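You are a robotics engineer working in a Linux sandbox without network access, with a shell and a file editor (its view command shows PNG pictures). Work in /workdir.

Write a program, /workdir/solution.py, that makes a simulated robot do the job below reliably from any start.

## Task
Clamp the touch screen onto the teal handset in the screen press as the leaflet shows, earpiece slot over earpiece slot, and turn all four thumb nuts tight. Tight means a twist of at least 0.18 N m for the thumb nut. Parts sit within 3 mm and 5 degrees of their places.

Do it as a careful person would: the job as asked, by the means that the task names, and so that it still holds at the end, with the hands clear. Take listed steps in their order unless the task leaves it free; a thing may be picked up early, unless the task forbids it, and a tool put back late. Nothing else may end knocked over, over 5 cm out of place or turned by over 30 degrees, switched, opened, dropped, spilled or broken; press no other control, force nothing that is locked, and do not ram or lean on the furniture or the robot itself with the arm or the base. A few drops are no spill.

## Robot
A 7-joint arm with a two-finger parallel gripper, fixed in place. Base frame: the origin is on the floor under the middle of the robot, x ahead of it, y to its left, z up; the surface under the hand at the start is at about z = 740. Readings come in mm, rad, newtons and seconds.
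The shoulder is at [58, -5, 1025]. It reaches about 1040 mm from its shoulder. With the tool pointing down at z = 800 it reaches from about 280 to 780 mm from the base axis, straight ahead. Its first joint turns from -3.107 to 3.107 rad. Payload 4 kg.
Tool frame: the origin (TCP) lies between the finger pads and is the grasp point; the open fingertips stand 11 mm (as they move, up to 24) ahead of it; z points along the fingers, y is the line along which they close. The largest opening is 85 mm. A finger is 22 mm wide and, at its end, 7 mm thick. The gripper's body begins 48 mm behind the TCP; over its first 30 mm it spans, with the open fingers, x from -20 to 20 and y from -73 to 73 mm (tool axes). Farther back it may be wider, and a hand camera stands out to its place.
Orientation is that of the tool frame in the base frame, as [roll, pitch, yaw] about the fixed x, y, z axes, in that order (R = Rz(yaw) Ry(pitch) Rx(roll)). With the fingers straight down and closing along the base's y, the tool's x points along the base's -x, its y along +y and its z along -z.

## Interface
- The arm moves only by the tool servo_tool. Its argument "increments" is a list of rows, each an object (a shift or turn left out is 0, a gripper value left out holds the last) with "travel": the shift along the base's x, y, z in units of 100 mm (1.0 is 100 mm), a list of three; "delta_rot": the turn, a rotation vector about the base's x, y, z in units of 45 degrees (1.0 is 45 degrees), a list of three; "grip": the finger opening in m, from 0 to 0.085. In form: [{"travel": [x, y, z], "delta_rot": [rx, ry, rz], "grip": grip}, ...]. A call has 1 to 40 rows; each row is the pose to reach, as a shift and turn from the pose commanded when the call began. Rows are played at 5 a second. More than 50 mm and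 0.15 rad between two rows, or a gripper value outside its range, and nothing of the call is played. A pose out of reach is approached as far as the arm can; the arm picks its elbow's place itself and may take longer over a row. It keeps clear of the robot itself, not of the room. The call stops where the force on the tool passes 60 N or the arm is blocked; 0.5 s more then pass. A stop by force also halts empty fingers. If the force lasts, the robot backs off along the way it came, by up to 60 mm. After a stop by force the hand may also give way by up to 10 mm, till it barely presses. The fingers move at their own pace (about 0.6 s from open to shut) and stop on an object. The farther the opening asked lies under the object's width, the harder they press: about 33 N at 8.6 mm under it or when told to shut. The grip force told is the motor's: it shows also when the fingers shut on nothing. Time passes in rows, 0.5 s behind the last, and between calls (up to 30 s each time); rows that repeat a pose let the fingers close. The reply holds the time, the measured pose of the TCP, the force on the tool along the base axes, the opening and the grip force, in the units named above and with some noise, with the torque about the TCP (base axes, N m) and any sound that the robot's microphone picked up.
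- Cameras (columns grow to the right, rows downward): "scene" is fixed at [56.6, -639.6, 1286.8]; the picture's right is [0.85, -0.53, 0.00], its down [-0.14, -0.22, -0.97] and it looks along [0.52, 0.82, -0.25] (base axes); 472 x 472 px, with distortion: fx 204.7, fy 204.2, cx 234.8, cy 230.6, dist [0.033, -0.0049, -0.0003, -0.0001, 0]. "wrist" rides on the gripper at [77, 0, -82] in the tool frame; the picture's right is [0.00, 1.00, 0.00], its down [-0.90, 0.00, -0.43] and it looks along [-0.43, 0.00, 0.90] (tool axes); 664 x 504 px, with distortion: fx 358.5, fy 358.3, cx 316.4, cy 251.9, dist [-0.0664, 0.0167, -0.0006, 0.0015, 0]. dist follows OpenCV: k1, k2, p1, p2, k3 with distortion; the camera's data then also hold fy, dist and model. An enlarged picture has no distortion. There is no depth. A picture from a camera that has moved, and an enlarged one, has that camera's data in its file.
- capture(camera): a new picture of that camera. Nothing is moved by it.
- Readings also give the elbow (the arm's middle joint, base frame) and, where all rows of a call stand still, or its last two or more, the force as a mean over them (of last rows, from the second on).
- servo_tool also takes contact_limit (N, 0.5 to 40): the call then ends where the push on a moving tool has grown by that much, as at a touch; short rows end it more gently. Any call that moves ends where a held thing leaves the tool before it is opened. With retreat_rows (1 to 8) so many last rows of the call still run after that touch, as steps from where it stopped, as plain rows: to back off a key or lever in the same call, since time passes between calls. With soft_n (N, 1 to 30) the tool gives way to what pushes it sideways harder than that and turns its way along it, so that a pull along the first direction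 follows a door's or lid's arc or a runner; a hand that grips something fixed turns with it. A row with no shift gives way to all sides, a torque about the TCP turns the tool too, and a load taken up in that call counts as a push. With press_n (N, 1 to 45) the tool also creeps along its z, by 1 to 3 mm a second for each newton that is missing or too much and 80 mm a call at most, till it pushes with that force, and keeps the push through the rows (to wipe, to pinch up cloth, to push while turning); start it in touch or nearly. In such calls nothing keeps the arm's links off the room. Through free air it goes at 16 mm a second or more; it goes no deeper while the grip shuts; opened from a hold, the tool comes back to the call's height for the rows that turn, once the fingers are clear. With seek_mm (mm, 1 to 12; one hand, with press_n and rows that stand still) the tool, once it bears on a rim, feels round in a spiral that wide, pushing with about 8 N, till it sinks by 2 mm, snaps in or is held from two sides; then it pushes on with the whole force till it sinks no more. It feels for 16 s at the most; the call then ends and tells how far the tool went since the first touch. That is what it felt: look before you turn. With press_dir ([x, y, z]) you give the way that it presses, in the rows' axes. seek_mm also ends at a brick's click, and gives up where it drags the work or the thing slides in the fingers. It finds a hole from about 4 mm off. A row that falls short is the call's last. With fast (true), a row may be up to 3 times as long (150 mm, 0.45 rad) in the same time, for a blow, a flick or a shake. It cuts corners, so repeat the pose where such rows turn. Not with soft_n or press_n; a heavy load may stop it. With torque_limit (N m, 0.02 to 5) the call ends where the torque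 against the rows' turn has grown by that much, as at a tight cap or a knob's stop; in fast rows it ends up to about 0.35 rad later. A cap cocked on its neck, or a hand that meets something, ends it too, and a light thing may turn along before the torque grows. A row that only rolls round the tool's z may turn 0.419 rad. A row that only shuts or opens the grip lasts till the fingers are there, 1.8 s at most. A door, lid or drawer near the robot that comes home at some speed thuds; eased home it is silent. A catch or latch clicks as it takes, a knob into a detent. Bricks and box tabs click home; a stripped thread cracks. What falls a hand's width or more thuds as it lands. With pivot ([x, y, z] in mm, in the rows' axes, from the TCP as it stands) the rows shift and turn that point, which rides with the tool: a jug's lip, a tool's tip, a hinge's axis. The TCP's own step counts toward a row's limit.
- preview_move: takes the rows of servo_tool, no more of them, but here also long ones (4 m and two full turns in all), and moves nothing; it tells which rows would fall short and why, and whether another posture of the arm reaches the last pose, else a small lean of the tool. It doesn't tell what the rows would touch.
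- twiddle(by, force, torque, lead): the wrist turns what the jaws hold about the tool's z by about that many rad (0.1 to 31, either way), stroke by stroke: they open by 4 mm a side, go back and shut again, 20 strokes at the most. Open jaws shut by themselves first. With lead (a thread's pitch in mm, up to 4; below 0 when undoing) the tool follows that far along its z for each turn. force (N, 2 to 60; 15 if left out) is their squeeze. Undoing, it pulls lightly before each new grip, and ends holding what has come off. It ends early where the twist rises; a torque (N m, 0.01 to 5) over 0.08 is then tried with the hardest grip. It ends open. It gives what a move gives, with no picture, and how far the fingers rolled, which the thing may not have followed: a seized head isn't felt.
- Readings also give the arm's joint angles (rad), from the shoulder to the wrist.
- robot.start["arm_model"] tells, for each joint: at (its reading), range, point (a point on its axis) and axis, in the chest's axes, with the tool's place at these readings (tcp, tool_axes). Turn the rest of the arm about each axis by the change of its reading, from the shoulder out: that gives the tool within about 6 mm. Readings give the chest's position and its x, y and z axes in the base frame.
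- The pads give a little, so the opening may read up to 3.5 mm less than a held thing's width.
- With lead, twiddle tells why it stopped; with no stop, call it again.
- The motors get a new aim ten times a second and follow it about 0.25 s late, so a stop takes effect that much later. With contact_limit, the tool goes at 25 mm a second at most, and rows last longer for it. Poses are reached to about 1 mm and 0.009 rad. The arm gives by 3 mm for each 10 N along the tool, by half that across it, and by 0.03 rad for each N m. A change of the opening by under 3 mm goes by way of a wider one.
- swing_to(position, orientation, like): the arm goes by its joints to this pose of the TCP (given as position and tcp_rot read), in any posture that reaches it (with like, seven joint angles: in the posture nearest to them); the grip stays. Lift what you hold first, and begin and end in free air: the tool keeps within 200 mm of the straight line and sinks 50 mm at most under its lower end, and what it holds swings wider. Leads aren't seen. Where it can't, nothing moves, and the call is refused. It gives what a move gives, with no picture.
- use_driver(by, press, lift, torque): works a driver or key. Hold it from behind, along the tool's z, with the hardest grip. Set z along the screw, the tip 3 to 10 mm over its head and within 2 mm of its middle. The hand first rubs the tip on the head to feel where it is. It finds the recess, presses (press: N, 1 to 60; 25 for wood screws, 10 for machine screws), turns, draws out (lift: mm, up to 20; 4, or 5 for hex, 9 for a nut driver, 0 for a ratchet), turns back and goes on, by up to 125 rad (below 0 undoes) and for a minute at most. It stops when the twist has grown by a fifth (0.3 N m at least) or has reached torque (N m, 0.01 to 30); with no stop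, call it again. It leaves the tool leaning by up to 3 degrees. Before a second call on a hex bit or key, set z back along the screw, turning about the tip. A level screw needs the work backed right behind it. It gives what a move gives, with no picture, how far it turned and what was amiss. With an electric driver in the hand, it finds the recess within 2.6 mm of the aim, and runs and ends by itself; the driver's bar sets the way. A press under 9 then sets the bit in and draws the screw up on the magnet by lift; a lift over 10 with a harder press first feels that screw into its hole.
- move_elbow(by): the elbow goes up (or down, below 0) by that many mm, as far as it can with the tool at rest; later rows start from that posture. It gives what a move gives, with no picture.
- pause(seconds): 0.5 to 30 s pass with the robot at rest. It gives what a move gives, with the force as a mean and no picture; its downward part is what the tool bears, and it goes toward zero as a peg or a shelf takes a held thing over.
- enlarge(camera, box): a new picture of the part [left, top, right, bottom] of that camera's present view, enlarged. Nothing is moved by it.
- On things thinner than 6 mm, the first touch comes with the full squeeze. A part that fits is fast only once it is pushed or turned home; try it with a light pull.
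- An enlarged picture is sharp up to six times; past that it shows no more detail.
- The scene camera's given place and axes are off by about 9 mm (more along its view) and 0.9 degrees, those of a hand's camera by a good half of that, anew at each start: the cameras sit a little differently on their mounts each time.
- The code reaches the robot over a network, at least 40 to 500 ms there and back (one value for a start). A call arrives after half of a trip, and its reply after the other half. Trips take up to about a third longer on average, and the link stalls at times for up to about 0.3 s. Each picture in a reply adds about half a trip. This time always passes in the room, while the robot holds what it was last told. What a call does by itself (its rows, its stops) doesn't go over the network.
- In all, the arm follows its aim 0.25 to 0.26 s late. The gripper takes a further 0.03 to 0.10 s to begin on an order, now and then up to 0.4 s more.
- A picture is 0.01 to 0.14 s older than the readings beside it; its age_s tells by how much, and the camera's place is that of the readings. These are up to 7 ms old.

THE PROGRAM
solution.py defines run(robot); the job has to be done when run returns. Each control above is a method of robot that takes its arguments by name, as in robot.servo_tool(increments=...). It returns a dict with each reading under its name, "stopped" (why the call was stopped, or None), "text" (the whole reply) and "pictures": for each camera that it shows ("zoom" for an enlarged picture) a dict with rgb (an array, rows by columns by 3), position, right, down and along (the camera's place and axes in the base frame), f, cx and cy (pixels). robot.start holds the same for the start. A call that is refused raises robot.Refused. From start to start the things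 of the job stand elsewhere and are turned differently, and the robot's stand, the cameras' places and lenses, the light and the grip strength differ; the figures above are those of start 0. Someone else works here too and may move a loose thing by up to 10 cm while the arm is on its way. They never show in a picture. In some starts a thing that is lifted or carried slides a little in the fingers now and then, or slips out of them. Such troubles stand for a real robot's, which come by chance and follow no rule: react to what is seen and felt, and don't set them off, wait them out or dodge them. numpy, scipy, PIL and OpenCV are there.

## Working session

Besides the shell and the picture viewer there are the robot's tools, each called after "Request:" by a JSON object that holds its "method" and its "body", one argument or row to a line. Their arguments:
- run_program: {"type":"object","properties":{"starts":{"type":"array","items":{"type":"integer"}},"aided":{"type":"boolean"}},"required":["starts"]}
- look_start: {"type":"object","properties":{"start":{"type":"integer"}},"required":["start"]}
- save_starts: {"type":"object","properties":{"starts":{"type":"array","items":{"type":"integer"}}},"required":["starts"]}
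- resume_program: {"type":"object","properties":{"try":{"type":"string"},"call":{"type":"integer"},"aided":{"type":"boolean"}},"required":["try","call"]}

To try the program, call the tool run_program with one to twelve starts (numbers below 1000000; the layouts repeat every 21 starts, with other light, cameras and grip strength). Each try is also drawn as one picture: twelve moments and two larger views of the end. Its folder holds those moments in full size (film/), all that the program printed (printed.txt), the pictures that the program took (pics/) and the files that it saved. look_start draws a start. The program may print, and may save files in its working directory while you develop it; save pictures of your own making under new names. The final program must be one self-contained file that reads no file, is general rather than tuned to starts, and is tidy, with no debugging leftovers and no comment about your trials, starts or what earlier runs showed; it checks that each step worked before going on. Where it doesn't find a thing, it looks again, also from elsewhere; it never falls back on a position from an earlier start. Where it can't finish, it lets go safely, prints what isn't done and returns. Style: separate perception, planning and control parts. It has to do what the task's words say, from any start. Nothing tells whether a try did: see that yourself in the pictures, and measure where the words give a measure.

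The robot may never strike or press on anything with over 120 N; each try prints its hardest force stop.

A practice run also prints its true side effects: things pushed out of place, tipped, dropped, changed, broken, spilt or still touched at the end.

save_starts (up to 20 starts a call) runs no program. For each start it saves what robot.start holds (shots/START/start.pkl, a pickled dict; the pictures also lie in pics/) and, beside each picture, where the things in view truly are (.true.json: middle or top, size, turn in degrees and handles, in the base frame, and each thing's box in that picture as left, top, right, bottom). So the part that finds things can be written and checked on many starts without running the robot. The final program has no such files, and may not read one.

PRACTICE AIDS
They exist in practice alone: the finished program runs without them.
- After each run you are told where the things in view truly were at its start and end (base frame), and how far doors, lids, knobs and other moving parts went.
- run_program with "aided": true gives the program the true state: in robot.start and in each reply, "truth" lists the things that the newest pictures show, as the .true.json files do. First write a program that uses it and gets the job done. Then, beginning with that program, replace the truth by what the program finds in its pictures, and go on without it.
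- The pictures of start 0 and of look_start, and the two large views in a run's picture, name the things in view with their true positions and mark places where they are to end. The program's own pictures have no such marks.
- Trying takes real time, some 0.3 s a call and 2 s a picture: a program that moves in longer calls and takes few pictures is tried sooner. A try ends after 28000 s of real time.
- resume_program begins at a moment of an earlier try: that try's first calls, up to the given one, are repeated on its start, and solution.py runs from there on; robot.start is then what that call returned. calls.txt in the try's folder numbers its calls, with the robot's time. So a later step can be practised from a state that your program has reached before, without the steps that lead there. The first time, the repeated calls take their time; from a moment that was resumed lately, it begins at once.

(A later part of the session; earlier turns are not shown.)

```bash
cd /workdir && ls src dev runs && wc -l src/*.py && cat src/a_head.py
```

```text
dev:
base.py
build.py
c.py
c3.py
cal
cal0.py
collect.py
consts.py
ctl0.py
data.py
dbg.py
lay.py
lib.py
sheet.py
show.py
t1.py
t2.py
t3.py
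t4.py
t5.py
t6.py
tbench.py
tcal.py
tcal2.py
tcol.py
texam.py
tfit.py
tile.py
tknow.py
tknow2.py
tleaf.py
tlong.py
tmos.py
tplan.py
trace.py
tround.py
tround2.py
ttab.py
x1.py
x2.py
x3.py

runs:
002_start1
003_start0
004_start0
005_start0
006_start0
007_start0
007_start12
007_start13
007_start3
008_start0
009_start0
009_start1
009_start2
009_start3
009_start4
009_start5
009_start6
009_start7
009_start8
009_start9
010_start10
010_start11
010_start12
010_start13
010_start14
010_start15
010_start16
010_start17
010_start18
010_start19
011_start2
012_start0
012_start11
012_start13
012_start19
012_start2
012_start4
013_start2

src:
a_head.py
b_view.py
c_fit.py
d_find.py
e_know.py
m_kin.py
n_plan.py
s_arm.py
t_scout.py
u_hand.py
v_nuts.py
w_job.py
  350 src/a_head.py
  230 src/b_view.py
   82 src/c_fit.py
   50 src/d_find.py
  142 src/e_know.py
  119 src/m_kin.py
  205 src/n_plan.py
  140 src/s_arm.py
  122 src/t_scout.py
  139 src/u_hand.py
  112 src/v_nuts.py
  131 src/w_job.py
 1822 total
"""Assemble the screen press: mould, handset, screen, pad, plate, two bars, four collars, four nuts.

The file has five parts: geometry, perception, planning, control and the job itself.
Lengths are in mm, angles in rad. A pose is a 4 x 4 matrix, in the base frame unless said otherwise.
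"""
import functools
import itertools
from collections import Counter
from dataclasses import dataclass, field

import cv2
import numpy as np
from scipy import fft, ndimage
from scipy.optimize import least_squares
from scipy.spatial import ConvexHull, KDTree
from scipy.spatial.transform import Rotation

# ======================================================================================
# Geometry
# ======================================================================================

UP = np.array([0.0, 0.0, 1.0])
DEG = np.pi / 180


def unit(v):
    v = np.asarray(v, float)
    return v / (np.linalg.norm(v, axis=-1, keepdims=True) + 1e-12)


def turn(vector):
    return Rotation.from_rotvec(vector).as_matrix()


def turn_vector(R):
    return Rotation.from_matrix(R[:3, :3]).as_rotvec()


def wrap(angle):
    return (angle + np.pi) % (2 * np.pi) - np.pi


def pose(p=(0, 0, 0), R=None):
    T = np.eye(4)
    T[:3, 3] = p
    if R is not None:
        T[:3, :3] = R
    return T


def flat_pose(x, y, z, yaw=0.0):
    return pose((x, y, z), turn(UP * yaw))


def inverse(T):
    return pose(-T[:3, :3].T @ T[:3, 3], T[:3, :3].T)


def apply(T, points):
    return np.asarray(points, float) @ T[:3, :3].T + T[:3, 3]


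def shifted(T, step):
    return pose(T[:3, 3] + step, T[:3, :3])


def between(A, B, share):
    R = turn(share * turn_vector(B[:3, :3] @ A[:3, :3].T)) @ A[:3, :3]
    return pose(A[:3, 3] + share * (B[:3, 3] - A[:3, 3]), R)


def gap(A, B):
    """Distance and angle from one pose to another."""
    return np.linalg.norm(A[:3, 3] - B[:3, 3]), np.linalg.norm(turn_vector(A[:3, :3] @ B[:3, :3].T))


def swing(a, b):
    """The smallest turn, as a vector, that takes direction a to direction b."""
    axis = np.cross(a, b)
    return unit(axis) * np.arctan2(np.linalg.norm(axis), np.dot(a, b))


def turned_about(T, point, vector):
    R = turn(vector)
    return pose(point + R @ (T[:3, 3] - point), R @ T[:3, :3])


def spun(T, angle):
    """A pose turned about its own z."""
    return T @ flat_pose(0, 0, 0, angle)


def tilt_of(T):
    return np.arccos(np.clip(T[2, 2], -1, 1))


def yaw_of(T):
    return np.arctan2(T[1, 0], T[0, 0])


def box(x0, x1, y0, y1):
    (x0, x1), (y0, y1) = sorted((x0, x1)), sorted((y0, y1))
    return np.array([(x0, y0), (x1, y0), (x1, y1), (x0, y1)], float)


def circle(radius, x=0.0, y=0.0, sides=24):
    a = np.arange(sides) * 2 * np.pi / sides
    return np.c_[x + radius * np.cos(a), y + radius * np.sin(a)]


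def rounded(length, width, radius):
    corners = []
    for k, (sx, sy) in enumerate(((1, 1), (-1, 1), (-1, -1), (1, -1))):
        a = (k + np.linspace(0, 1, 6)) * np.pi / 2
        corners.append(np.c_[sx * (length / 2 - radius) + radius * np.cos(a),
                             sy * (width / 2 - radius) + radius * np.sin(a)])
    return np.vstack(corners)


def at_height(outline, z):
    return np.c_[outline, np.full(len(outline), float(z))]


def patch(outline, spacing):
    """A grid of points over the bounding box of an outline."""
    axes = [np.linspace(low, high, int((high - low) / spacing) + 2) for low, high in zip(outline.min(0), outline.max(0))]
    return np.array(list(itertools.product(*axes)))


def along_outline(outline, spacing):
    """Evenly spread points on a counter-clockwise outline, with the tangent at each."""
    sides = np.roll(outline, -1, axis=0) - outline
    ends = np.cumsum(np.linalg.norm(sides, axis=1))
    count = max(12, int(ends[-1] / spacing))
    s = (np.arange(count) + 0.5) * ends[-1] / count
    k = np.searchsorted(ends, s)
    tangents = unit(sides)[k]
    return outline[k] + sides[k] - tangents * (ends[k] - s)[:, None], tangents


class Solid:
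    """A convex body: the points p with normals @ p + offsets <= 0."""

    def __init__(self, corners):
        self.corners = np.asarray(corners, float)
        planes = np.unique(ConvexHull(self.corners).equations.round(5), axis=0)
        self.normals, self.offsets = planes[:, :3], planes[:, 3]

    @classmethod
    def prism(cls, outline, low, high):
        return cls(np.vstack([at_height(outline, low), at_height(outline, high)]))

    def distance(self, points):
        """A lower bound of the distance to each point; below 0 inside."""
        return (points @ self.normals.T + self.offsets).max(axis=-1)

    def hides(self, points, eye, grow=0.0):
        """Whether the sight line from each point to the eye passes through the body."""
        start = points @ self.normals.T + self.offsets - grow
        rate = (self.normals @ eye + self.offsets - grow) - start
        rate[np.abs(rate) < 1e-9] = 1e-9
        t = -start / rate
        enter = np.where(rate < 0, t, 0).max(axis=1)
        leave = np.where(rate >= 0, t, 1).min(axis=1)
        return np.maximum(enter, 0) < np.minimum(leave, 1)


@dataclass
class Tint:
    """A range of colours: hue in degrees, saturation up to 1, value up to 255."""
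    hue: tuple = (0, 360)
    saturation: tuple = (0, 1)
    value: tuple = (0, 255)

    def holds(self, colours):
        h, s, v = cv2.cvtColor(np.float32(colours).reshape(-1, 1, 3), cv2.COLOR_RGB2HSV).reshape(-1, 3).T
        return (((h - self.hue[0]) % 360 <= self.hue[1] - self.hue[0]) & (self.saturation[0] <= s)
                & (s <= self.saturation[1]) & (self.value[0] <= v) & (v <= self.value[1]))


class Shape:
    """A kind of part: its bodies, the edges and colours that a picture shows of it, and how it is gripped.

    The origin is the middle of its underside. The fingers close along its y, across grip_width,
    with their tips at grip_height over the underside.
    """

    def __init__(self, name, size, spacing, symmetry, grip_height=1.5, grip_width=None):
        self.name, self.size, self.spacing, self.symmetry = name, np.array(size, float), spacing, symmetry
        self.grip_height, self.grip_width = grip_height, grip_width or size[1]
        self.round = symmetry > 2
        self.radius = size[0] / 2 if self.round else np.hypot(size[0], size[1]) / 2
        self.solids, self.walls, self.marks = [], [], []
        self.points, self.tangents, self.weights = np.zeros((0, 3)), np.zeros((0, 3)), np.zeros(0)
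        self.corners, self.skin = np.zeros((0, 3)), np.zeros((0, 3))

    def mark(self, spots, *tints):
        """Spots on the top that have one of these tints."""
        self.marks.append((at_height(spots, self.size[2]), tints))
        return self

    def edge(self, outline, z, weight=1.0, inset=0.0):
        points, tangents = along_outline(outline, self.spacing)
        points = points + inset * np.c_[-tangents[:, 1], tangents[:, 0]]
        self.points = np.vstack([self.points, at_height(points, z)])
        self.tangents = np.vstack([self.tangents, at_height(tangents, 0)])
        self.weights = np.r_[self.weights, np.full(len(points), weight)]
        return self

    def body(self, outline, low, high, bevel=0.0, top=1.0, foot=0.5, wall=1.0):
        """Adds an upright prism; top, foot and wall weigh its edges."""
        middle, extent = outline.mean(axis=0), np.ptp(outline, axis=0)
        core = middle + (outline - middle) * (1 - 2 * (bevel + 0.05) / extent)
        self.solids.append(Solid.prism(core, low + bevel + 0.05, high - bevel - 0.05))
        self.corners = np.vstack([self.corners, at_height(outline, low), at_height(outline, high)])
        face = patch(outline, 6)
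        face = face[self.solids[-1].distance(at_height(face, (low + high) / 2)) < 0]
        self.skin = np.vstack([self.skin, at_height(np.vstack([face, along_outline(outline, 3)[0]]), high)])
        if top:
            self.edge(outline, high - bevel, top, bevel)
        if foot:
            self.edge(outline, low + bevel, foot, bevel)
        if wall and high - low > 2 * self.spacing:
            self.walls.append((outline, np.arange(low + self.spacing, high - self.spacing / 2, self.spacing), wall))
        return self

    def edges(self, eye):
        """The edge points in sight from the eye (in the part's frame), their tangents and their weights."""
        points, tangents, weights = [self.points], [self.tangents], [self.weights]
        for outline, heights, weight in self.walls:
            side, sight = np.roll(outline, -1, axis=0) - outline, eye[:2] - outline
            facing = side[:, 1] * sight[:, 0] - side[:, 0] * sight[:, 1] > 0
            for corner in outline[facing != np.roll(facing, 1)]:
                points.append(np.c_[np.tile(corner, (len(heights), 1)), heights])
                tangents.append(np.tile(UP, (len(heights), 1)))
                weights.append(np.full(len(heights), weight))
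        points, tangents, weights = np.vstack(points), np.vstack(tangents), np.concatenate(weights)
        seen = ~np.any([solid.hides(points, eye) for solid in self.solids], axis=0)
        return points[seen], tangents[seen], weights[seen]


STUDS = [(38, 52), (-38, -52), (-38, 52), (38, -52)]
STUD_TOP = 78.0
LAYER = rounded(126, 58, 7)
FACE = patch(box(-45, 52, -20, 20), 7)
SLOT = box(-57.7, -53.7, -11.5, 11.5)
LENS = circle(3, -55.5, 17)
COPPER = patch(box(-46, -34.5, -18, 0.5), 3)

BLUE = Tint((195, 230), (0.5, 1))
YELLOW = Tint((30, 68), (0.35, 1), (60, 255))
ORANGE = Tint((10, 48), (0.28, 1), (60, 255))
RED = Tint((-15, 20), (0.4, 1))
GREY = Tint(saturation=(0, 0.25), value=(72, 255))
DARK = Tint(value=(0, 72))
STEEL = Tint(saturation=(0, 0.3), value=(0, 125))
WHITE = Tint(saturation=(0, 0.22), value=(115, 255))
GLARE = Tint(value=(235, 255))


def base_shape():
    """The press base. Its label lies towards -y; the earpiece is to lie towards -x."""
    shape = Shape("base", (200, 140, 16), 3.0, 2).body(rounded(200, 140, 8), 0, 16, bevel=0.5)
    for x, y in STUDS:
        shape.body(circle(3, x, y), 16, STUD_TOP - 2, top=0, foot=0).edge(circle(2, x, y), STUD_TOP, 0.5)
    for x in (-78, 78):
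        shape.body(circle(3, x, 0), 16, 21.5, top=0, foot=0.5)
    shape.mark(patch(box(-90, 90, -60, 60), 14), BLUE)
    return shape.mark(patch(box(-22, 22, -63, -56.5), 3), Tint(saturation=(0, 0.45)))


def mould_shape():
    shape = Shape("mould", (174, 70, 8), 2.5, 2, grip_width=44).body(box(-50, 50, -22, 22), 0, 8)
    for sx in (-1, 1):
        shape.body(box(sx * 50, sx * 86.8, -34.8, 34.8), 0, 8).edge(circle(3.7, sx * 78, 0), 8, 2.0)
        for sy in (-1, 1):
            shape.body(box(sx * 50, sx * 68.2, sy * 29.7, sy * 34.8), 8, 28, top=0.4, foot=0, wall=0.5)
            shape.body(box(sx * 63.3, sx * 68.2, sy * 16.5, sy * 29.7), 8, 28, top=0.4, foot=0, wall=0.5)
    return shape.mark(patch(box(-50, 50, -16, 16), 8), YELLOW)


def layer_shape(name, thickness, symmetry, grip_height, bevel=0.0):
    return Shape(name, (126, 58, thickness), 2.5, symmetry, grip_height).body(LAYER, 0, thickness, bevel)


BASE = base_shape()
MOULD = mould_shape()
HANDSET = (layer_shape("handset", 7, 1, 0.0, 0.25).edge(SLOT, 7).edge(LENS, 7)
           .edge(box(-25, 37, -19.5, 19.5), 7).edge(box(-49, -31.5, -21, 3.5), 7)
           .mark(FACE, GREY, DARK, ORANGE).mark(COPPER, ORANGE))
SCREEN = (layer_shape("screen", 3, 1, -3.0, 0.3).edge(SLOT, 3, 2.0).edge(LENS, 3)
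          .mark(FACE, DARK).mark(COPPER, DARK, GREY).mark(patch(box(-56.2, -55.2, -9, 9), 2), GREY))
PAD = layer_shape("pad", 6, 2, 0.0).mark(FACE, RED)
PLATE = layer_shape("plate", 10, 2, 1.5).mark(FACE, GREY).mark(COPPER, GREY).mark(-COPPER, GREY)
BAR = (Shape("bar", (128, 20, 12), 2.0, 2, 2.0).body(box(-64, 64, -10, 10), 0, 12, 0.25)
       .edge(circle(3.9, -52, 0), 12, 3.0).edge(circle(3.9, 52, 0), 12, 3.0).mark(patch(box(-44, 44, -6, 6), 5), STEEL))
COLLAR = (Shape("collar", (18, 18, 9), 0.8, 360).body(circle(9, sides=36), 0, 9)
          .edge(circle(3.55), 9, 1.5).mark(circle(6.4), WHITE))
NUT = (Shape("nut", (28, 28, 13), 1.0, 12, 2.0, 27.2).body(circle(14, sides=12), 1.0, 12.7, foot=0.4)
       .edge(circle(3.25), 13, 2.0).mark(circle(9), YELLOW, GLARE))


@dataclass(eq=False)
class Part:
    shape: Shape
    T: np.ndarray

    @property
    def middle(self):
        return apply(self.T, UP * self.shape.size[2] / 2)

    @property
    def corners(self):
        return apply(self.T, self.shape.corners)

    @property
    def skin(self):
        return apply(self.T, self.shape.skin)


def fingertip(opening):
    """How far the fingertips stand ahead of the TCP at an opening."""
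    return 24.3 - 57.15 * (1 - np.sqrt(1 - ((opening / 2 - 5.9) / 57.15) ** 2))


@functools.lru_cache(maxsize=None)
def finger_solids(opening):
    """The pads and their linkages, in the tool frame."""
    tip, y = fingertip(opening), opening / 2
    solids = []
    for s in (-1, 1):
        solids.append(Solid.prism(box(-11, 11, s * y, s * (y + 7.5)), tip - 38, tip))
        solids.append(Solid(np.vstack([at_height(box(-8, 8, s * (y + 6), s * (y + 10)), tip - 14),
                                       at_height(box(-14, 14, s * (y + 2), s * (y + 22)), tip - 38)])))
        solids.append(Solid(np.vstack([at_height(box(-20, 20, s * (y + 1), s * (y + 31)), tip - 38),
                                       at_height(box(-20, 20, s * (y + 1), s * (y + 33)), tip - 58),
                                       at_height(box(-20, 20, 0, s * 68), -85)])))
    return solids


PALM = [Solid.prism(box(-20, 20, -73, 73), -90, -48), Solid.prism(circle(48, sides=8), -300, -76),
        Solid.prism(box(20, 100, -45, 45), -125, -68)]


def hand_solids(opening):
    return finger_solids(round(opening, 1)) + PALM


def hand_corners(opening):
    return np.vstack([solid.corners for solid in hand_solids(opening)])
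```

```bash
cd /workdir && cat src/s_arm.py src/t_scout.py
```

```text
# ======================================================================================
# Control
# ======================================================================================

class Setback(Exception):
    """A step has gone wrong in a way that another try may mend."""


class Arm:
    """Moves the robot by poses, and takes its pictures."""

    def __init__(self, robot):
        self.robot, self.state = robot, robot.start
        self.overview = robot.start["pictures"]["wrist"]
        self.bias = pose()
        self.aim = self.pose
        self.rig = Rig(inverse(self.pose) @ reported_camera(self.overview))

    @property
    def reading(self):
        return pose(self.state["position"], Rotation.from_euler("xyz", self.state["tcp_rot"]).as_matrix())

    @property
    def pose(self):
        """The tool's pose in agreement with the last picture."""
        return self.reading @ self.bias

    @property
    def opening(self):
        return float(np.clip(self.state["width"], 0, 85))

    @property
    def force(self):
        return np.array(self.state.get("mean force", self.state["ft_force"]), float)

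    def call(self, name, **arguments):
        """Runs one of the robot's own motions, after which it holds the pose that it has come to."""
        try:
            self.state = getattr(self.robot, name)(**arguments)
        except self.robot.Refused as refusal:
            raise Setback(f"the robot refused a motion ({refusal})") from refusal
        self.aim = self.pose

    def play(self, poses, grip=None, **options):
        """Plays poses as rows. Tells whether they all ran to the end."""
        rows = [{"travel": ((T[:3, 3] - self.aim[:3, 3]) / 100).tolist(),
                 "delta_rot": (turn_vector(T[:3, :3] @ self.aim[:3, :3].T) / (np.pi / 4)).tolist()} for T in poses]
        if grip is not None:
            for row in rows:
                row["grip"] = float(np.clip(grip, 0, 85)) / 1000
        self.call("servo_tool", increments=rows, **options)
        whole = not self.state["stopped"]
        if whole and "press_n" not in options and not any("out of reach" in key for key in self.state):
            self.aim = poses[-1].copy()
        return whole

    def follow(self, poses, step=42.0, twist=0.135, **options):
        """Goes through poses in rows of at most a step (mm) and a twist (rad). Tells whether it got to the end."""
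        rows, last = [], self.aim
        for T in poses:
            distance, angle = gap(last, T)
            count = int(np.ceil(max(distance / step, angle / twist) - 0.02))
            rows += [between(last, T, k / count) for k in range(1, count + 1)]
            last = rows[-1] if rows else last
        rows.append(poses[-1])
        return all(self.play(rows[k:k + 36], **options) for k in range(0, len(rows), 36))

    def line(self, goal, **options):
        return self.follow([goal], **options)

    def grip(self, opening):
        self.play([self.aim], opening)

    def settle(self, goal, tolerance=0.35, tries=4):
        """Takes out what the servo leaves of the way to a pose."""
        for _ in range(tries):
            distance, angle = gap(self.pose, goal)
            if distance < tolerance and angle < 0.012:
                break
            self.aim = self.pose
            self.play([between(self.aim, goal, min(1, 20 / max(distance, 1), 0.1 / max(angle, 0.01)))] * 2)
        self.aim = self.pose

    def feel(self, goal, limit):
        """Moves gently to a pose or until it touches. Returns how far over the pose it has stopped."""
        self.line(goal, step=5.0, contact_limit=limit)
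        return self.pose[2, 3] - goal[2, 3]

    def travel(self, goal, bench, load=None, grip=None, then=()):
        """Rises, goes round the shoulder to over a pose without winding the wrist past its stop, and on from there."""
        outline = hand_corners(self.opening if grip is None else grip)
        if load is not None:
            outline = np.vstack([outline, load.corners])
        start, wrist = to_polar(self.aim), self.state["joint angles"][6]
        if abs(start[3]) > 2.4 and start[3] * wrist < 0:
            start[3] += 2 * np.pi * np.sign(wrist)
        poses = [aloft(T, outline, bench) for T in path(start, to_polar(goal))]
        if not self.follow(poses + list(then), grip=grip):
            raise Setback(f"the arm was stopped on its way ({self.state['stopped']})")
        self.raise_elbow()

    def raise_elbow(self):
        sag = SHOULDER[2] + UPPER_ARM * np.cos(joint_angles(self.pose)[1]) - self.state["elbow"][2]
        if sag > 15:
            self.call("move_elbow", by=float(sag + 5))

    def unfold(self):
        """Brings an arm that starts in another posture into the one with the elbow up and ahead."""
        joints, (azimuth, _, _, yaw, *_) = self.state["joint angles"], to_polar(self.pose)
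        if joints[1] < 0 or abs(joints[2]) > 1.6:
            goal = from_polar(azimuth, 450, 1050, 110 * DEG)
            self.line(from_polar(azimuth, 450, 1050, yaw))
            self.line(goal)
            self.call("swing_to", position=goal[:3, 3].tolist(), like=joint_angles(goal).tolist(),
                      orientation=Rotation.from_matrix(goal[:3, :3]).as_euler("xyz").tolist())

    def look(self, points=None):
        """A picture of the hand camera, enlarged to the points if any are given."""
        box = None if points is None else self.frame(points)
        self.state = self.robot.capture(camera="wrist") if box is None else self.robot.enlarge(camera="wrist", box=box)
        view = View(self.state["pictures"]["wrist" if box is None else "zoom"], self.opening, self.rig)
        self.rig.note(inverse(self.reading) @ view.reported)
        self.bias = inverse(self.reading) @ view.tool
        self.aim = self.pose
        return view

    def frame(self, points, margin=14.0):
        """The box of the camera's view that holds the points with a margin (mm); None if that is most of it."""
        view = View(self.overview, self.opening, self.rig)
        view.reported = self.pose @ self.rig.mount
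        pixels = np.clip(view.project(points), 0, view.size)
        depth = max(apply(inverse(view.camera), points)[:, 2].mean(), 60)
        share = max(((np.ptp(pixels, axis=0) + 2 * margin * view.focal / depth) / view.size).max(), 1 / 6)
        if share > 0.9:
            return None
        half = share * view.size / 2
        middle = np.clip((pixels.min(axis=0) + pixels.max(axis=0)) / 2, half, view.size - half)
        return [int(round(c)) for c in (*(middle - half), *(middle + half))]


class Scout:
    """Carries the camera about to find and measure things, and keeps what is known of the bench up to date."""

    AREA = (-250, -450), (980, 980)

    def __init__(self, arm, bench):
        self.arm, self.bench = arm, bench
        self.base_in_doubt = True

    def views_from(self, poses, points=None):
        views = []
        for T in poses:
            self.arm.travel(T, self.bench, grip=85)
            views.append(self.arm.look(points))
        return views

    def survey(self, wanted):
        """Calibrates the camera on the whole table, and finds the table's height, the leaflet and the parts."""
        bench, rig = self.bench, self.arm.rig
        rounds = [self.views_from(poses) for poses in survey_poses(rig.mount, bench.table)]
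        views = sum(rounds, [])
        points = calibrate(views, rig, bench.table)
        if len(points) < 300:
            raise Setback("the pictures show too little of the table")
        bench.table = table_height(points, bench.table)
        bench.leaflet = find_leaflet(rounds[1], bench.table)
        self.take_stock(wanted, views)
        if len(bench.loose) < 4:
            raise Setback("hardly any part is in sight")
        bench.floor_plan = Solid.prism(np.vstack([part.corners[:, :2] for part in bench.loose]), 0, 2000)

    def take_stock(self, wanted, views):
        self.bench.mosaic = Mosaic(views, *self.AREA, self.bench.table + 15)
        self.bench.loose = []
        self.bench.loose = self.bench.recognise(wanted, [self.bench.mosaic], views)

    def search_about(self, shape, point):
        """Looks for a part round a point, on the table and on top of the press."""
        bench = self.bench
        poses = viewpoints(point, self.arm.rig.mount, bench.table + 190, [(50, -80), (50, 80), (-60, 80), (-60, -80)])
        views = self.views_from(poses)
        on_press = bench.base is not None and np.linalg.norm(bench.base.middle[:2] - point[:2]) < 300
        mosaics = [Mosaic(views, point[:2] - 230, point[:2] + 230, bench.table + height)
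                   for height in ((15, 30, 45, 60, 75) if on_press else (15,))]
        bench.loose[:0] = bench.recognise({shape: 1}, mosaics, views)

    def search_all(self, wanted, shift):
        """Looks over the whole table again, from places that are a shift further round the shoulder."""
        over, out, near, _ = survey_poses(self.arm.rig.mount, self.bench.table)
        self.take_stock(wanted, self.views_from([turned_about(T, SHOULDER, UP * shift) for T in over + out + near]))

    def inspect(self, part):
        """A sighting of a part from two near places."""
        height = max(self.bench.table + (180 if part.shape is BASE else 125), part.middle[2] + 85)
        poses = viewpoints(part.middle, self.arm.rig.mount, height, [(0, -60), (0, 60)])
        poses.sort(key=lambda T: gap(T, self.arm.aim)[0])
        others = [other for other in neighbours(part, self.bench.parts) if other.shape is not BASE or part.shape is not BASE]
        return examine(part, self.views_from(poses, part.corners), others)

    def locate(self, shape, wanted):
        """A loose part of this shape, measured from near. Where it is not, it is sought ever further off."""
        bench, shifts, near = self.bench, [9 * DEG, -9 * DEG], True
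        while True:
            part = next((part for part in bench.loose if part.shape is shape), None)
            if part is not None:
                sighting = self.inspect(part)
                if sighting.sure:
                    part.T = sighting.part.T
                    return part
                print(f"The {shape.name} is not where it was expected; looking for it.")
                bench.loose.remove(part)
                if near:
                    near, count = False, len(bench.loose)
                    self.search_about(shape, part.middle)
                    if len(bench.loose) > count:
                        continue
            if not shifts:
                raise Setback(f"the {shape.name} can't be found")
            self.search_all(wanted, shifts.pop())

    def locate_base(self, wanted):
        bench = self.bench
        if bench.base is not None:
            sighting = self.inspect(bench.base)
            if sighting.sure:
                bench.base, self.base_in_doubt = sighting.part, False
                return
            bench.loose.append(bench.base)
            bench.base = None
        bench.base, self.base_in_doubt = self.locate(BASE, {**wanted, BASE: 1}), False
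        bench.loose.remove(bench.base)

    def track_press(self, load=None):
        """Measures the base and the mould anew from where the camera is. Returns the picture."""
        bench = self.bench
        view = self.arm.look(bench.base.corners)
        extra = [] if load is None else [Part(load.shape, view.tool @ load.T)]
        slide = (4, 4, 0.05, 0.0005, 0.0005, 0.05)
        for reach in (2.0, 7.0):
            base = fit(BASE, bench.base.T, [view], reach, slide, bench.press[1:] + extra)
            if base.support > 0.42:
                break
        else:
            self.base_in_doubt = True
            raise Setback("the press is not where it was")
        bench.base.T = base.T
        if 0 < len(bench.built) < 5:
            _, mould, *layers = bench.press
            found = fit(MOULD, mould.T, [view], 1.2, (0.5, 0.5, 0.05, 0.0005, 0.0005, 0.006), [bench.base] + layers + extra)
            if found.support > 0.42:
                bench.built[0].T = inverse(base.T) @ found.T
        return view

    def place_of(self, seat):
        """Where a seat is now. The layers go by the mould, which has some play on its pins."""
        bench = self.bench
        if seat.shape in (HANDSET, SCREEN, PAD, PLATE):
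            mould = nearest_equal(MOULD, bench.built[0].T, pose())
            return bench.base.T @ flat_pose(*mould[:2, 3], 0, yaw_of(mould)) @ seat.T
        return bench.base.T @ seat.T
```

```bash
cd /workdir && cat src/u_hand.py src/v_nuts.py src/w_job.py dev/trace.py
```

```text
class Hand:
    """Takes parts up, and sets them down on the table or in the press."""

    def __init__(self, arm, bench, scout):
        self.arm, self.bench, self.scout = arm, bench, scout
        self.load = None  # the part in the fingers, with its pose in the tool frame
        self.origin = None  # where it lay

    def grips(self, shape):
        return self.arm.opening > shape.grip_width - 4.5 and self.arm.state["gripper_force"] > 5

    def check_load(self):
        """Notes a part that has left the fingers as lying somewhere under the hand."""
        if self.load is not None and not self.grips(self.load.shape):
            shape, T, self.load = self.load.shape, self.arm.pose @ self.load.T, None
            self.bench.loose.insert(0, Part(shape, flat_pose(*T[:2, 3], self.bench.table, yaw_of(T))))
            raise Setback(f"the {shape.name} has left the fingers")

    def carry(self, goal):
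        try:
            self.arm.travel(goal, self.bench, self.load)
        finally:
            self.check_load()

    def pick(self, part, grasp):
        arm, bench, shape = self.arm, self.bench, part.shape
        arm.travel(grasp.tool, bench, grip=grasp.opening, then=[shifted(grasp.tool, UP * 50)])
        view = arm.look(part.corners)
        seen = sight(shape, part.T, [view], neighbours(part, bench.parts), 2.5, slack=(5, 5, 0.3, 0.005, 0.005, 0.1))
        if seen.support < 0.35 or gap(seen.part.T, part.T)[0] > 3:
            raise Setback(f"the {shape.name} has moved")
        short = arm.feel(grasp.tool, 6)
        if short > 4.5:
            y = grasp.opening / 2 + 4
            bench.bumps.append(apply(arm.pose, [(0, -y, fingertip(grasp.opening)), (0, y, fingertip(grasp.opening))]))
            raise Setback(f"the fingers met something beside the {shape.name}")
        if not arm.state["stopped"]:
            arm.settle(grasp.tool, tolerance=0.5, tries=2)
        arm.grip(shape.grip_width - 8)
        if not self.grips(shape):
            arm.grip(grasp.opening)
            raise Setback(f"the fingers missed the {shape.name}")
        held = inverse(arm.pose) @ grasp.tool @ grasp.held
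        held[1, 3] = grasp.held[1, 3]
        if shape is NUT:
            held = spun(held, wrap(12 * yaw_of(inverse(held) @ inverse(arm.pose) @ part.T)) / 12)
        self.load, self.origin = Part(shape, held), part.T
        bench.loose.remove(part)
        if np.linalg.norm(part.middle[:2] - bench.base.middle[:2]) < 100 and part.T[2, 3] > bench.table + 12:
            self.draw_out()

    def draw_out(self):
        """Lifts the load gently out of the press, and lets go of it if it is stuck."""
        arm = self.arm
        rise = self.bench.table + STUD_TOP + 5 - apply(arm.pose, self.load.corners)[:, 2].min()
        if rise > 0 and arm.feel(shifted(arm.aim, UP * rise), 10) < -3:
            self.check_load()
            self.bench.loose.insert(0, self.release())
            raise Setback("a part is stuck in the press")

    def release(self):
        """Opens the fingers. Returns the part as it was last held."""
        part, self.load = Part(self.load.shape, self.arm.pose @ self.load.T), None
        self.arm.grip(max(release_opening(part.shape), self.arm.opening + 8))
        return part

    def rise(self):
        self.arm.travel(self.arm.aim, self.bench)

    def park(self, target=None):
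        """Sets the load down on a free part of the table."""
        arm, bench, shape = self.arm, self.bench, self.load.shape
        if target is None:
            places = parking_places(shape, bench) + equal_poses(shape, self.origin)
            target = best_target(shape, self.load.T, places, bench.tops(), bench)[1]
        tool = (self.origin if target is None else target) @ inverse(self.load.T)
        self.carry(tool)
        arm.line(shifted(tool, UP * 35))
        arm.feel(shifted(tool, -UP * 5), 4)
        self.check_load()
        part = self.release()
        bench.loose.insert(0, Part(shape, flat_pose(*part.middle[:2], min(part.T[2, 3], bench.table + 5), yaw_of(part.T))))
        self.rise()

    def measure_load(self):
        """Finds how the load lies between the pads, which leave it free to slide and to turn in their plane."""
        shape = self.load.shape
        view = self.arm.look(apply(self.arm.pose, self.load.corners))
        self.check_load()
        believed, axes, spin = view.tool @ self.load.T, view.tool[:3, :3], 0.3 if shape.round else 0.03
        kept = fit(shape, believed, [view], 2.0, (3, 1, 3, 0.01, 0.01 if shape.round else 0.1, spin), axes=axes)
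        starts = [turned_about(believed, apply(view.tool, UP * 18), angle * axes[:, 1]) for angle in (0, 0.15, -0.15)]
        slid = max((fit(shape, start, [view], 5.0, (8, 1, 8, 0.03, 0.3, spin), axes=axes) for start in starts),
                   key=lambda result: result.support)
        best = slid if slid.support > kept.support + 0.04 else kept
        if best.support < 0.38:
            raise Setback(f"the {shape.name} can't be made out in the fingers")
        self.load.T = inverse(view.tool) @ best.T

    def line_up(self, seat, target):
        """Brings the load to just over what guides it into its seat. Returns the tool pose that seats it."""
        arm, bench, shape = self.arm, self.bench, self.load.shape
        self.carry(target @ inverse(self.load.T))
        self.measure_load()
        self.scout.track_press(self.load)
        place = nearest_equal(shape, self.scout.place_of(seat), arm.pose @ self.load.T)
        tool = place @ inverse(self.load.T)
        if gap(tool, arm.pose)[1] > (5 if shape.round else 12) * DEG or not np.isfinite(
                placing_cost(shape, self.load.T, place, bench.tops(), bench, 1.5)):
            raise Setback(f"the {shape.name} lies askew in the fingers")
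        drop = release_height(shape, self.load.T, place)
        entry = shifted(tool, place[:3, 2] * (seat.entry + 3 + drop - seat.T[2, 3]))
        arm.line(entry)
        arm.settle(entry)
        self.check_load()
        return shifted(tool, place[:3, 2] * drop), drop

    def seek(self):
        """Feels round for the stud that the load bears on."""
        self.arm.play([self.arm.aim] * 3, press_n=8, seek_mm=4, press_dir=[0, 0, -1])

    def insert(self, seat, target):
        """Lowers the load into its seat, and lets go of it there."""
        arm, shape = self.arm, seat.shape
        for attempt in range(3):
            tool, drop = self.line_up(seat, target)
            arm.feel(shifted(tool, -UP * (0 if drop else 1.2)), 8 if shape.round else 4)
            if shape.round and attempt and arm.pose[2, 3] - tool[2, 3] > 11:
                self.seek()
            self.check_load()
            if arm.pose[2, 3] - tool[2, 3] < (11 if shape.round else 2.5):
                part = self.release()
                self.bench.loose.insert(0, part)
                self.rise()
                return part
            self.draw_out()
        raise Setback(f"the {shape.name} doesn't go into its place")


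LEAD = 1.0 / (2 * np.pi)  # mm that a nut sinks per rad


@dataclass
class Thread:
    """A nut on its stud, and the height of its underside in the base's frame."""
    seat: Seat
    height: float
    tight: bool = False

    def pose(self, bench):
        return bench.base.T @ pose((*self.seat.T[:2, 3], self.height))


class Spanner:
    """Turns the thumb nuts with the fingers, stroke by stroke."""

    OPEN = 38.0
    SNUG, TIGHT = 0.10, 0.28  # N m

    def __init__(self, arm, bench, scout, hand):
        self.arm, self.bench, self.scout, self.hand = arm, bench, scout, hand

    def stroke_at(self, place):
        stroke = plan_stroke(place, self.bench)
        if stroke is None:
            raise Setback("a stud is out of reach")
        return stroke

    def twist(self, nut, angle, pace, lead=LEAD, **options):
        """Turns the hand clockwise about a nut's axis, by a pace (rad) a row. Returns how far it got, and if all the way."""
        start, axis = self.arm.aim, nut[:3, 2]
        count = int(np.ceil(abs(angle) / pace))
        poses = [shifted(turned_about(start, nut[:3, 3], -axis * a), -axis * a * lead)
                 for a in np.linspace(0, angle, count + 1)[1:]]
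        whole = self.arm.follow(poses, twist=1.02 * pace, **options)
        turned = -(turn_vector(self.arm.pose[:3, :3] @ poses[count // 2][:3, :3].T) @ axis) + angle * (count // 2 + 1) / count
        return turned, whole

    def engage(self, seat, target, stroke):
        """Sets the held nut on its stud and turns it until it holds against a light pull."""
        arm, hand = self.arm, self.hand
        for attempt in range(3):
            tool, _ = hand.line_up(seat, target)
            place, rest = self.scout.place_of(seat), arm.force
            axis = place[:3, 2]
            arm.feel(shifted(tool, axis * (STUD_TOP - 4.5 - seat.T[2, 3])), 6)
            if attempt:
                hand.seek()
            hand.check_load()
            height = (inverse(self.bench.base.T) @ arm.pose @ hand.load.T)[2, 3]
            arm.line(shifted(arm.aim, -2 * axis))
            turned, _ = self.twist(place, stroke.heading(place, arm.aim) - stroke.end, 0.13, torque_limit=self.SNUG)
            arm.play([shifted(arm.aim, 5 * axis)] * 4)
            holds = (arm.force - rest) @ axis < -2.5
            hand.check_load()
            if holds:
                arm.line(shifted(arm.aim, -3 * axis))
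                hand.load = None
                return Thread(seat, height - turned * LEAD)
            hand.draw_out()
        raise Setback("the nut doesn't take the thread")

    def turn(self, thread, stroke, angle, torque, pace):
        """Turns a nut that is between the fingers by an angle at most. Returns how far, and whether it resisted."""
        arm, total = self.arm, 0.0
        quick = 0.4 if stroke.pitch == 0 else 0.13
        while total < angle - 0.1:
            nut = thread.pose(self.bench)
            span = min(angle - total, stroke.start - stroke.end)
            start = (stroke.start + stroke.end + span) / 2
            if arm.opening < self.OPEN - 3:
                arm.grip(self.OPEN)
            back = stroke.heading(nut, arm.aim) - start
            if abs(back) > 0.05:
                self.twist(nut, back, quick, lead=0)
            arm.line(stroke.tool(nut, start)) if gap(arm.aim, stroke.tool(nut, start))[0] > 1.5 else None
            arm.settle(stroke.tool(nut, start), tolerance=0.6, tries=2)
            arm.grip(0 if torque > self.SNUG else NUT.grip_width - 7)
            if not self.hand.grips(NUT) and arm.opening < NUT.grip_width - 4.5:
                arm.grip(self.OPEN)
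                raise Setback("the fingers missed a nut on its stud")
            turned, whole = self.twist(nut, span, min(pace, quick), torque_limit=torque)
            total += turned
            thread.height -= turned * LEAD
            if not whole:
                return total, True
        return total, False

    def let_go(self):
        self.arm.grip(self.OPEN)
        self.hand.rise()

    def run_down(self, thread, stroke):
        """Spins a nut down to just over its collar."""
        self.turn(thread, stroke, (thread.height - thread.seat.T[2, 3] - 0.2) / LEAD, self.SNUG, 0.4)
        self.let_go()

    def tighten(self, thread, angle):
        """Goes to a nut and turns it on by an angle at most. Returns how far it went."""
        arm, bench = self.arm, self.bench
        stroke = self.stroke_at(thread.pose(bench))
        heading = (stroke.start + stroke.end + min(angle, stroke.start - stroke.end)) / 2
        arm.travel(stroke.tool(thread.pose(bench), heading), bench, grip=self.OPEN)
        self.scout.track_press()
        if arm.feel(stroke.tool(thread.pose(bench), heading), 6) > 4:
            raise Setback("the fingers met something beside a nut")
        turned, thread.tight = self.turn(thread, stroke, angle, self.TIGHT, 0.08)
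        self.let_go()
        return turned


# ======================================================================================
# The job
# ======================================================================================

class Job:
    """Works through the leaflet, looking again and trying anew after each setback."""

    TRIES = 10

    def __init__(self, robot):
        self.arm, self.bench = Arm(robot), Bench(table=740.0)
        self.scout = Scout(self.arm, self.bench)
        self.hand = Hand(self.arm, self.bench, self.scout)
        self.spanner = Spanner(self.arm, self.bench, self.scout, self.hand)
        self.todo, self.threads = leaflet_steps(), []

    @property
    def wanted(self):
        return Counter(seat.shape for seat in self.todo)

    def persist(self, step, *arguments):
        """Repeats a step until it tells that it is done."""
        for _ in range(self.TRIES):
            try:
                self.free_hand()
                if step(*arguments):
                    return
            except Setback as setback:
                print(f"Setback: {setback}.")
        raise Setback("a step has failed too often")

    def free_hand(self):
        self.hand.check_load()
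        if self.hand.load is not None:
            self.hand.park()
        self.hand.rise()

    def get_ready(self):
        self.arm.unfold()
        self.scout.survey({**self.wanted, BASE: 1})
        return True

    def fill(self, seat):
        """One try at a seat. A part that can't go there as it lies is set down elsewhere for the next try."""
        bench, scout, hand, shape = self.bench, self.scout, self.hand, seat.shape
        if scout.base_in_doubt:
            scout.locate_base(self.wanted)
        part, place = scout.locate(shape, self.wanted), scout.place_of(seat)
        if shape is not NUT and fills(part, place):
            return self.accept(seat, part)
        if shape is NUT:
            stroke = self.spanner.stroke_at(place)
            grasp = plan_transfer(part, [spun(place, stroke.start)], bench, exact=True, pitches=[stroke.pitch])
        else:
            grasp = plan_transfer(part, equal_poses(shape, place), bench, exact=True)
        if grasp is None:
            self.move_aside(part)
            return False
        hand.pick(part, grasp)
        if shape is NUT:
            self.threads.append(self.spanner.engage(seat, grasp.target, stroke))
            self.accept(seat, None)
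            self.spanner.run_down(self.threads[-1], stroke)
            return True
        part = hand.insert(seat, grasp.target)
        start = nearest_equal(shape, scout.place_of(seat), part.T)
        view = self.arm.look(apply(start, shape.corners))
        seen = sight(shape, start, [view], bench.press, 2.0, slack=(3, 3, 3, 0.03, 0.03, 0.05))
        part.T = seen.part.T if seen.sure else start
        return seen.sure and fills(part, start) and self.accept(seat, part)

    def move_aside(self, part):
        grasp = plan_transfer(part, parking_places(part.shape, self.bench), self.bench, exact=False)
        if grasp is None:
            self.bench.loose.sort(key=lambda other: other is part)
            self.bench.bumps.clear()
            raise Setback(f"the hand can't get at the {part.shape.name}")
        self.hand.pick(part, grasp)
        self.hand.park(grasp.target)

    def accept(self, seat, part):
        bench = self.bench
        T = inverse(bench.base.T) @ part.T if seat.shape is MOULD else seat.T
        bench.built.append(Part(seat.shape, flat_pose(*T[:2, 3], seat.T[2, 3], yaw_of(T))))
        bench.loose = [other for other in bench.loose if other is not part]
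        bench.bumps.clear()
        self.todo.remove(seat)
        print(f"In place: {seat.label}.")
        return True

    def tighten(self):
        """Goes crosswise from nut to nut, a little at a time, until none of them gives any more."""
        if self.scout.base_in_doubt:
            self.scout.locate_base(self.wanted)
        for _ in range(16):
            turns = [self.spanner.tighten(thread, 1.8) for thread in self.threads]
            if all(thread.tight for thread in self.threads) and max(turns) < 0.5:
                return True
        return False

    def work(self):
        self.persist(self.get_ready)
        while self.todo:
            seat = self.todo[0]
            self.persist(lambda: seat not in self.todo or self.fill(seat))
        self.persist(self.tighten)

    def stand_clear(self):
        try:
            self.free_hand()
            azimuth, distance, *_ = to_polar(self.arm.aim)
            self.arm.travel(from_polar(azimuth, min(distance, 520), self.bench.table + 220), self.bench)
        except Setback as setback:
            print(f"The hand could not be taken clear: {setback}.")

    def left_undone(self):
        tight = [thread.seat for thread in self.threads if thread.tight]
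        return [seat.label for seat in self.todo] + (["tightening the nuts"] if len(tight) < len(STUDS) else [])


def run(robot):
    job = Job(robot)
    try:
        job.work()
    except Setback as setback:
        print(f"Stopping: {setback}.")
    job.stand_clear()
    undone = job.left_undone()
    print(f"Not done: {', '.join(undone)}." if undone else "The screen is clamped and all four nuts are tight.")
import pickle as _pk, builtins as _b, traceback as _tb, time as _time
np.set_printoptions(suppress=True,precision=2,linewidth=200)
_LOG=open('trace.txt','w'); _VIEWS=[]; _J={'job':None,'n':0,'depth':0}; _STATES={}
def _vec(T): return np.r_[T[:3,3],turn_vector(T)/DEG]
def _log(*a): _b.print(*a,file=_LOG,flush=True)
def print(*a):
    j=_J['job']; t=j.arm.state.get('clock',0) if j else 0
    _b.print('%.0f'%t,*a); _log('>>>',*a)
_SKIP=('position','tcp_rot','ft_force','mean force','torque','width','gripper_force','joint angles','elbow','clock','stopped','text','truth','pictures','chest position','chest axes')
def _wrap(cls,name,after=None,before=None):
    f=getattr(cls,name)
    def g(self,*a,**k):
        if before: before(self,*a,**k)
        r=f(self,*a,**k)
        if after: after(self,r,*a,**k)
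        return r
    setattr(cls,name,g)
import sys as _sys
def _who():
    f=_sys._getframe(2); n=[]
    while f is not None:
        c=f.f_code.co_name
        if c not in('g','play','follow','call','line','<genexpr>','<lambda>','<listcomp>','persist','work','run','fill','_after_call','_run','sight','surest') and f.f_code.co_filename==_who.__code__.co_filename: n.append(c)
        f=f.f_back
    return '/'.join(n[:3][::-1])
def _after_call(a,r,name,**k):
    s=a.state; _J['n']+=1; p=a.pose
    _log('%4d %6.1f %-28s %s r%d'%(_J['n'],s['clock'],_who(),name if name!='servo_tool' else '',len(k.get('increments',()))),p[:3,3],'y%.0f'%(yaw_of(p)/DEG),'F',a.force,'Mz',s['torque'][2],'w',s['width'],'gf',s['gripper_force'],(s['stopped'] or '')[:110],{x:str(v)[:150] for x,v in s.items() if x not in _SKIP and 'allow' not in x and 'stopped' not in x} or '')
_wrap(Arm,'call',_after_call)
def _after_look(a,v,*p):
    _J['n']+=1; v.index=len(_VIEWS); v.rec=dict(tag=_who(),focal=v.focal,centre=v.centre,dist=v.dist,reported=v.reported,opening=a.opening,rig=v.rig,items=[],truth=a.state.get('truth')); _VIEWS.append(v.rec)
    _log('%4d look #%d'%(_J['n'],v.index),v.rec['tag'])
_wrap(Arm,'look',_after_look)
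_fit=fit; _FITS=[]
def fit(shape,start,views,*a,**k):
    r=_fit(shape,start,views,*a,**k); w=_who()
    if 'examine' not in w and 'candidate' not in w:
        _log('       fit',shape.name,w,'moved',_vec(inverse(start)@r.T),'sup %.2f n %d'%(r.support,r.count))
        if hasattr(views[0],'rec'): views[0].rec['items'].append((shape.name,r.T))
    return r
_examine=examine
def examine(part,views,others):
    r=_examine(part,views,others)
    _log('       examine',part.shape.name,'at',r.part.T[:3,3],'yaw %.1f tilt %.1f'%(yaw_of(r.part.T)/DEG,tilt_of(r.part.T)/DEG),'moved',r.part.middle-part.middle,'sup %.2f lik %.2f'%(r.support,r.likeness))
    for v in views: v.rec['items'].append((part.shape.name,r.part.T))
    return r
_wrap(Bench,'recognise',lambda b,r,*a:_log('       recognised',[(p.shape.name,p.middle.round().tolist()) for p in r]))
_wrap(Hand,'pick',before=lambda h,p,g:_log('       grasp',p.shape.name,'polar',to_polar(g.tool)*(1/DEG,1,1,1/DEG,1/DEG,1/DEG),'open %.0f cost %.1f'%(g.opening,g.cost),'held',_vec(g.held@pose(R=downward(0)))))
_wrap(Hand,'line_up',lambda h,r,s,t:_log('       lined up: off',(h.arm.pose[:3,3]-r[0][:3,3]),'goal z %.1f drop %.1f'%(r[0][2,3],r[1])))
_wrap(Spanner,'twist',lambda s,r,n,a,*x,**k:_log('       twist %.2f of %.2f'%(r[0],a),r[1]))
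_wrap(Spanner,'engage',lambda s,r,*a:_log('       engaged at %.2f'%r.height))
_wrap(Spanner,'tighten',lambda s,r,t,a:_log('       tightened',t.seat.label,'by %.2f height %.2f'%(r,t.height),t.tight))
_SH={s.name:s for s in (BASE,MOULD,HANDSET,SCREEN,PAD,PLATE,BAR,COLLAR,NUT)}
def _snap(j):
    b=j.bench; P=lambda L:[(p.shape.name,p.T.tolist()) for p in L]
    return dict(table=b.table,leaf=b.leaflet and (b.leaflet.T.tolist(),b.leaflet.half_width),base=b.base and b.base.T.tolist(),loose=P(b.loose),built=P(b.built),plan=b.floor_plan and b.floor_plan.corners[ConvexHull(b.floor_plan.corners).vertices].round(1).tolist(),
        todo=len(j.todo),threads=[t.height for t in j.threads],mount=j.arm.rig.mount.tolist(),corr=j.arm.rig.correction.tolist(),over={k:(np.asarray(v).tolist()) for k,v in j.arm.overview.items() if k in('f','fy','cx','cy','dist','position','right','down','along')})
def _mark(j,*a):
    _STATES[_J['n']]=_snap(j); _log('=== state',_J['n'],j.todo[0].label if j.todo else 'tighten'); _dump()
_wrap(Job,'fill',before=_mark); _wrap(Job,'tighten',before=_mark)
def _dump():
    _pk.dump([{**{k:v for k,v in r.items() if k!='rig'},'mount':r['rig'].mount,'corr':r['rig'].correction} for r in _VIEWS],open('views.pkl','wb')); _pk.dump(_STATES,open('states.pkl','wb'))
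_init=Job.__init__
def _job_init(j,robot):
    S=globals().get('RESUME')
    if S:
        s=dict(robot.start); s['pictures']={'wrist':{**S['over'],'rgb':np.zeros((504,664,3),np.uint8)}}; robot.start=s
    _init(j,robot); _J['job']=j
    if S:
        b=j.bench; A=np.array; P=lambda L:[Part(_SH[n],A(T)) for n,T in L]; _J['n']=S['call']
        b.table=S['table']; b.leaflet=S['leaf'] and Leaflet(A(S['leaf'][0]),S['leaf'][1]); b.base=S['base'] and Part(BASE,A(S['base'])); b.loose=P(S['loose']); b.built=P(S['built']); b.floor_plan=Solid(S['plan'])
        seats=j.todo; j.threads=[Thread(s,h) for s,h in zip(seats[-4:],S['threads'])]; j.todo=seats[len(seats)-S['todo']:]
        j.arm.rig.mount=A(S['mount']); j.arm.rig.correction=A(S['corr']); j.arm.rig.samples=100; j.scout.base_in_doubt=b.base is None
        def ready():
            if S.get('mosaic'): b.mosaic=Mosaic(j.scout.views_from(survey_poses(j.arm.rig.mount,b.table)[0]),*Scout.AREA,b.table+15)
            return True
        j.get_ready=ready
Job.__init__=_job_init
_run=run
def run(robot):
    try: _run(robot)
    except Exception: _log(_tb.format_exc()); raise
    finally: _dump(); _log('cpu',_time.process_time())
```

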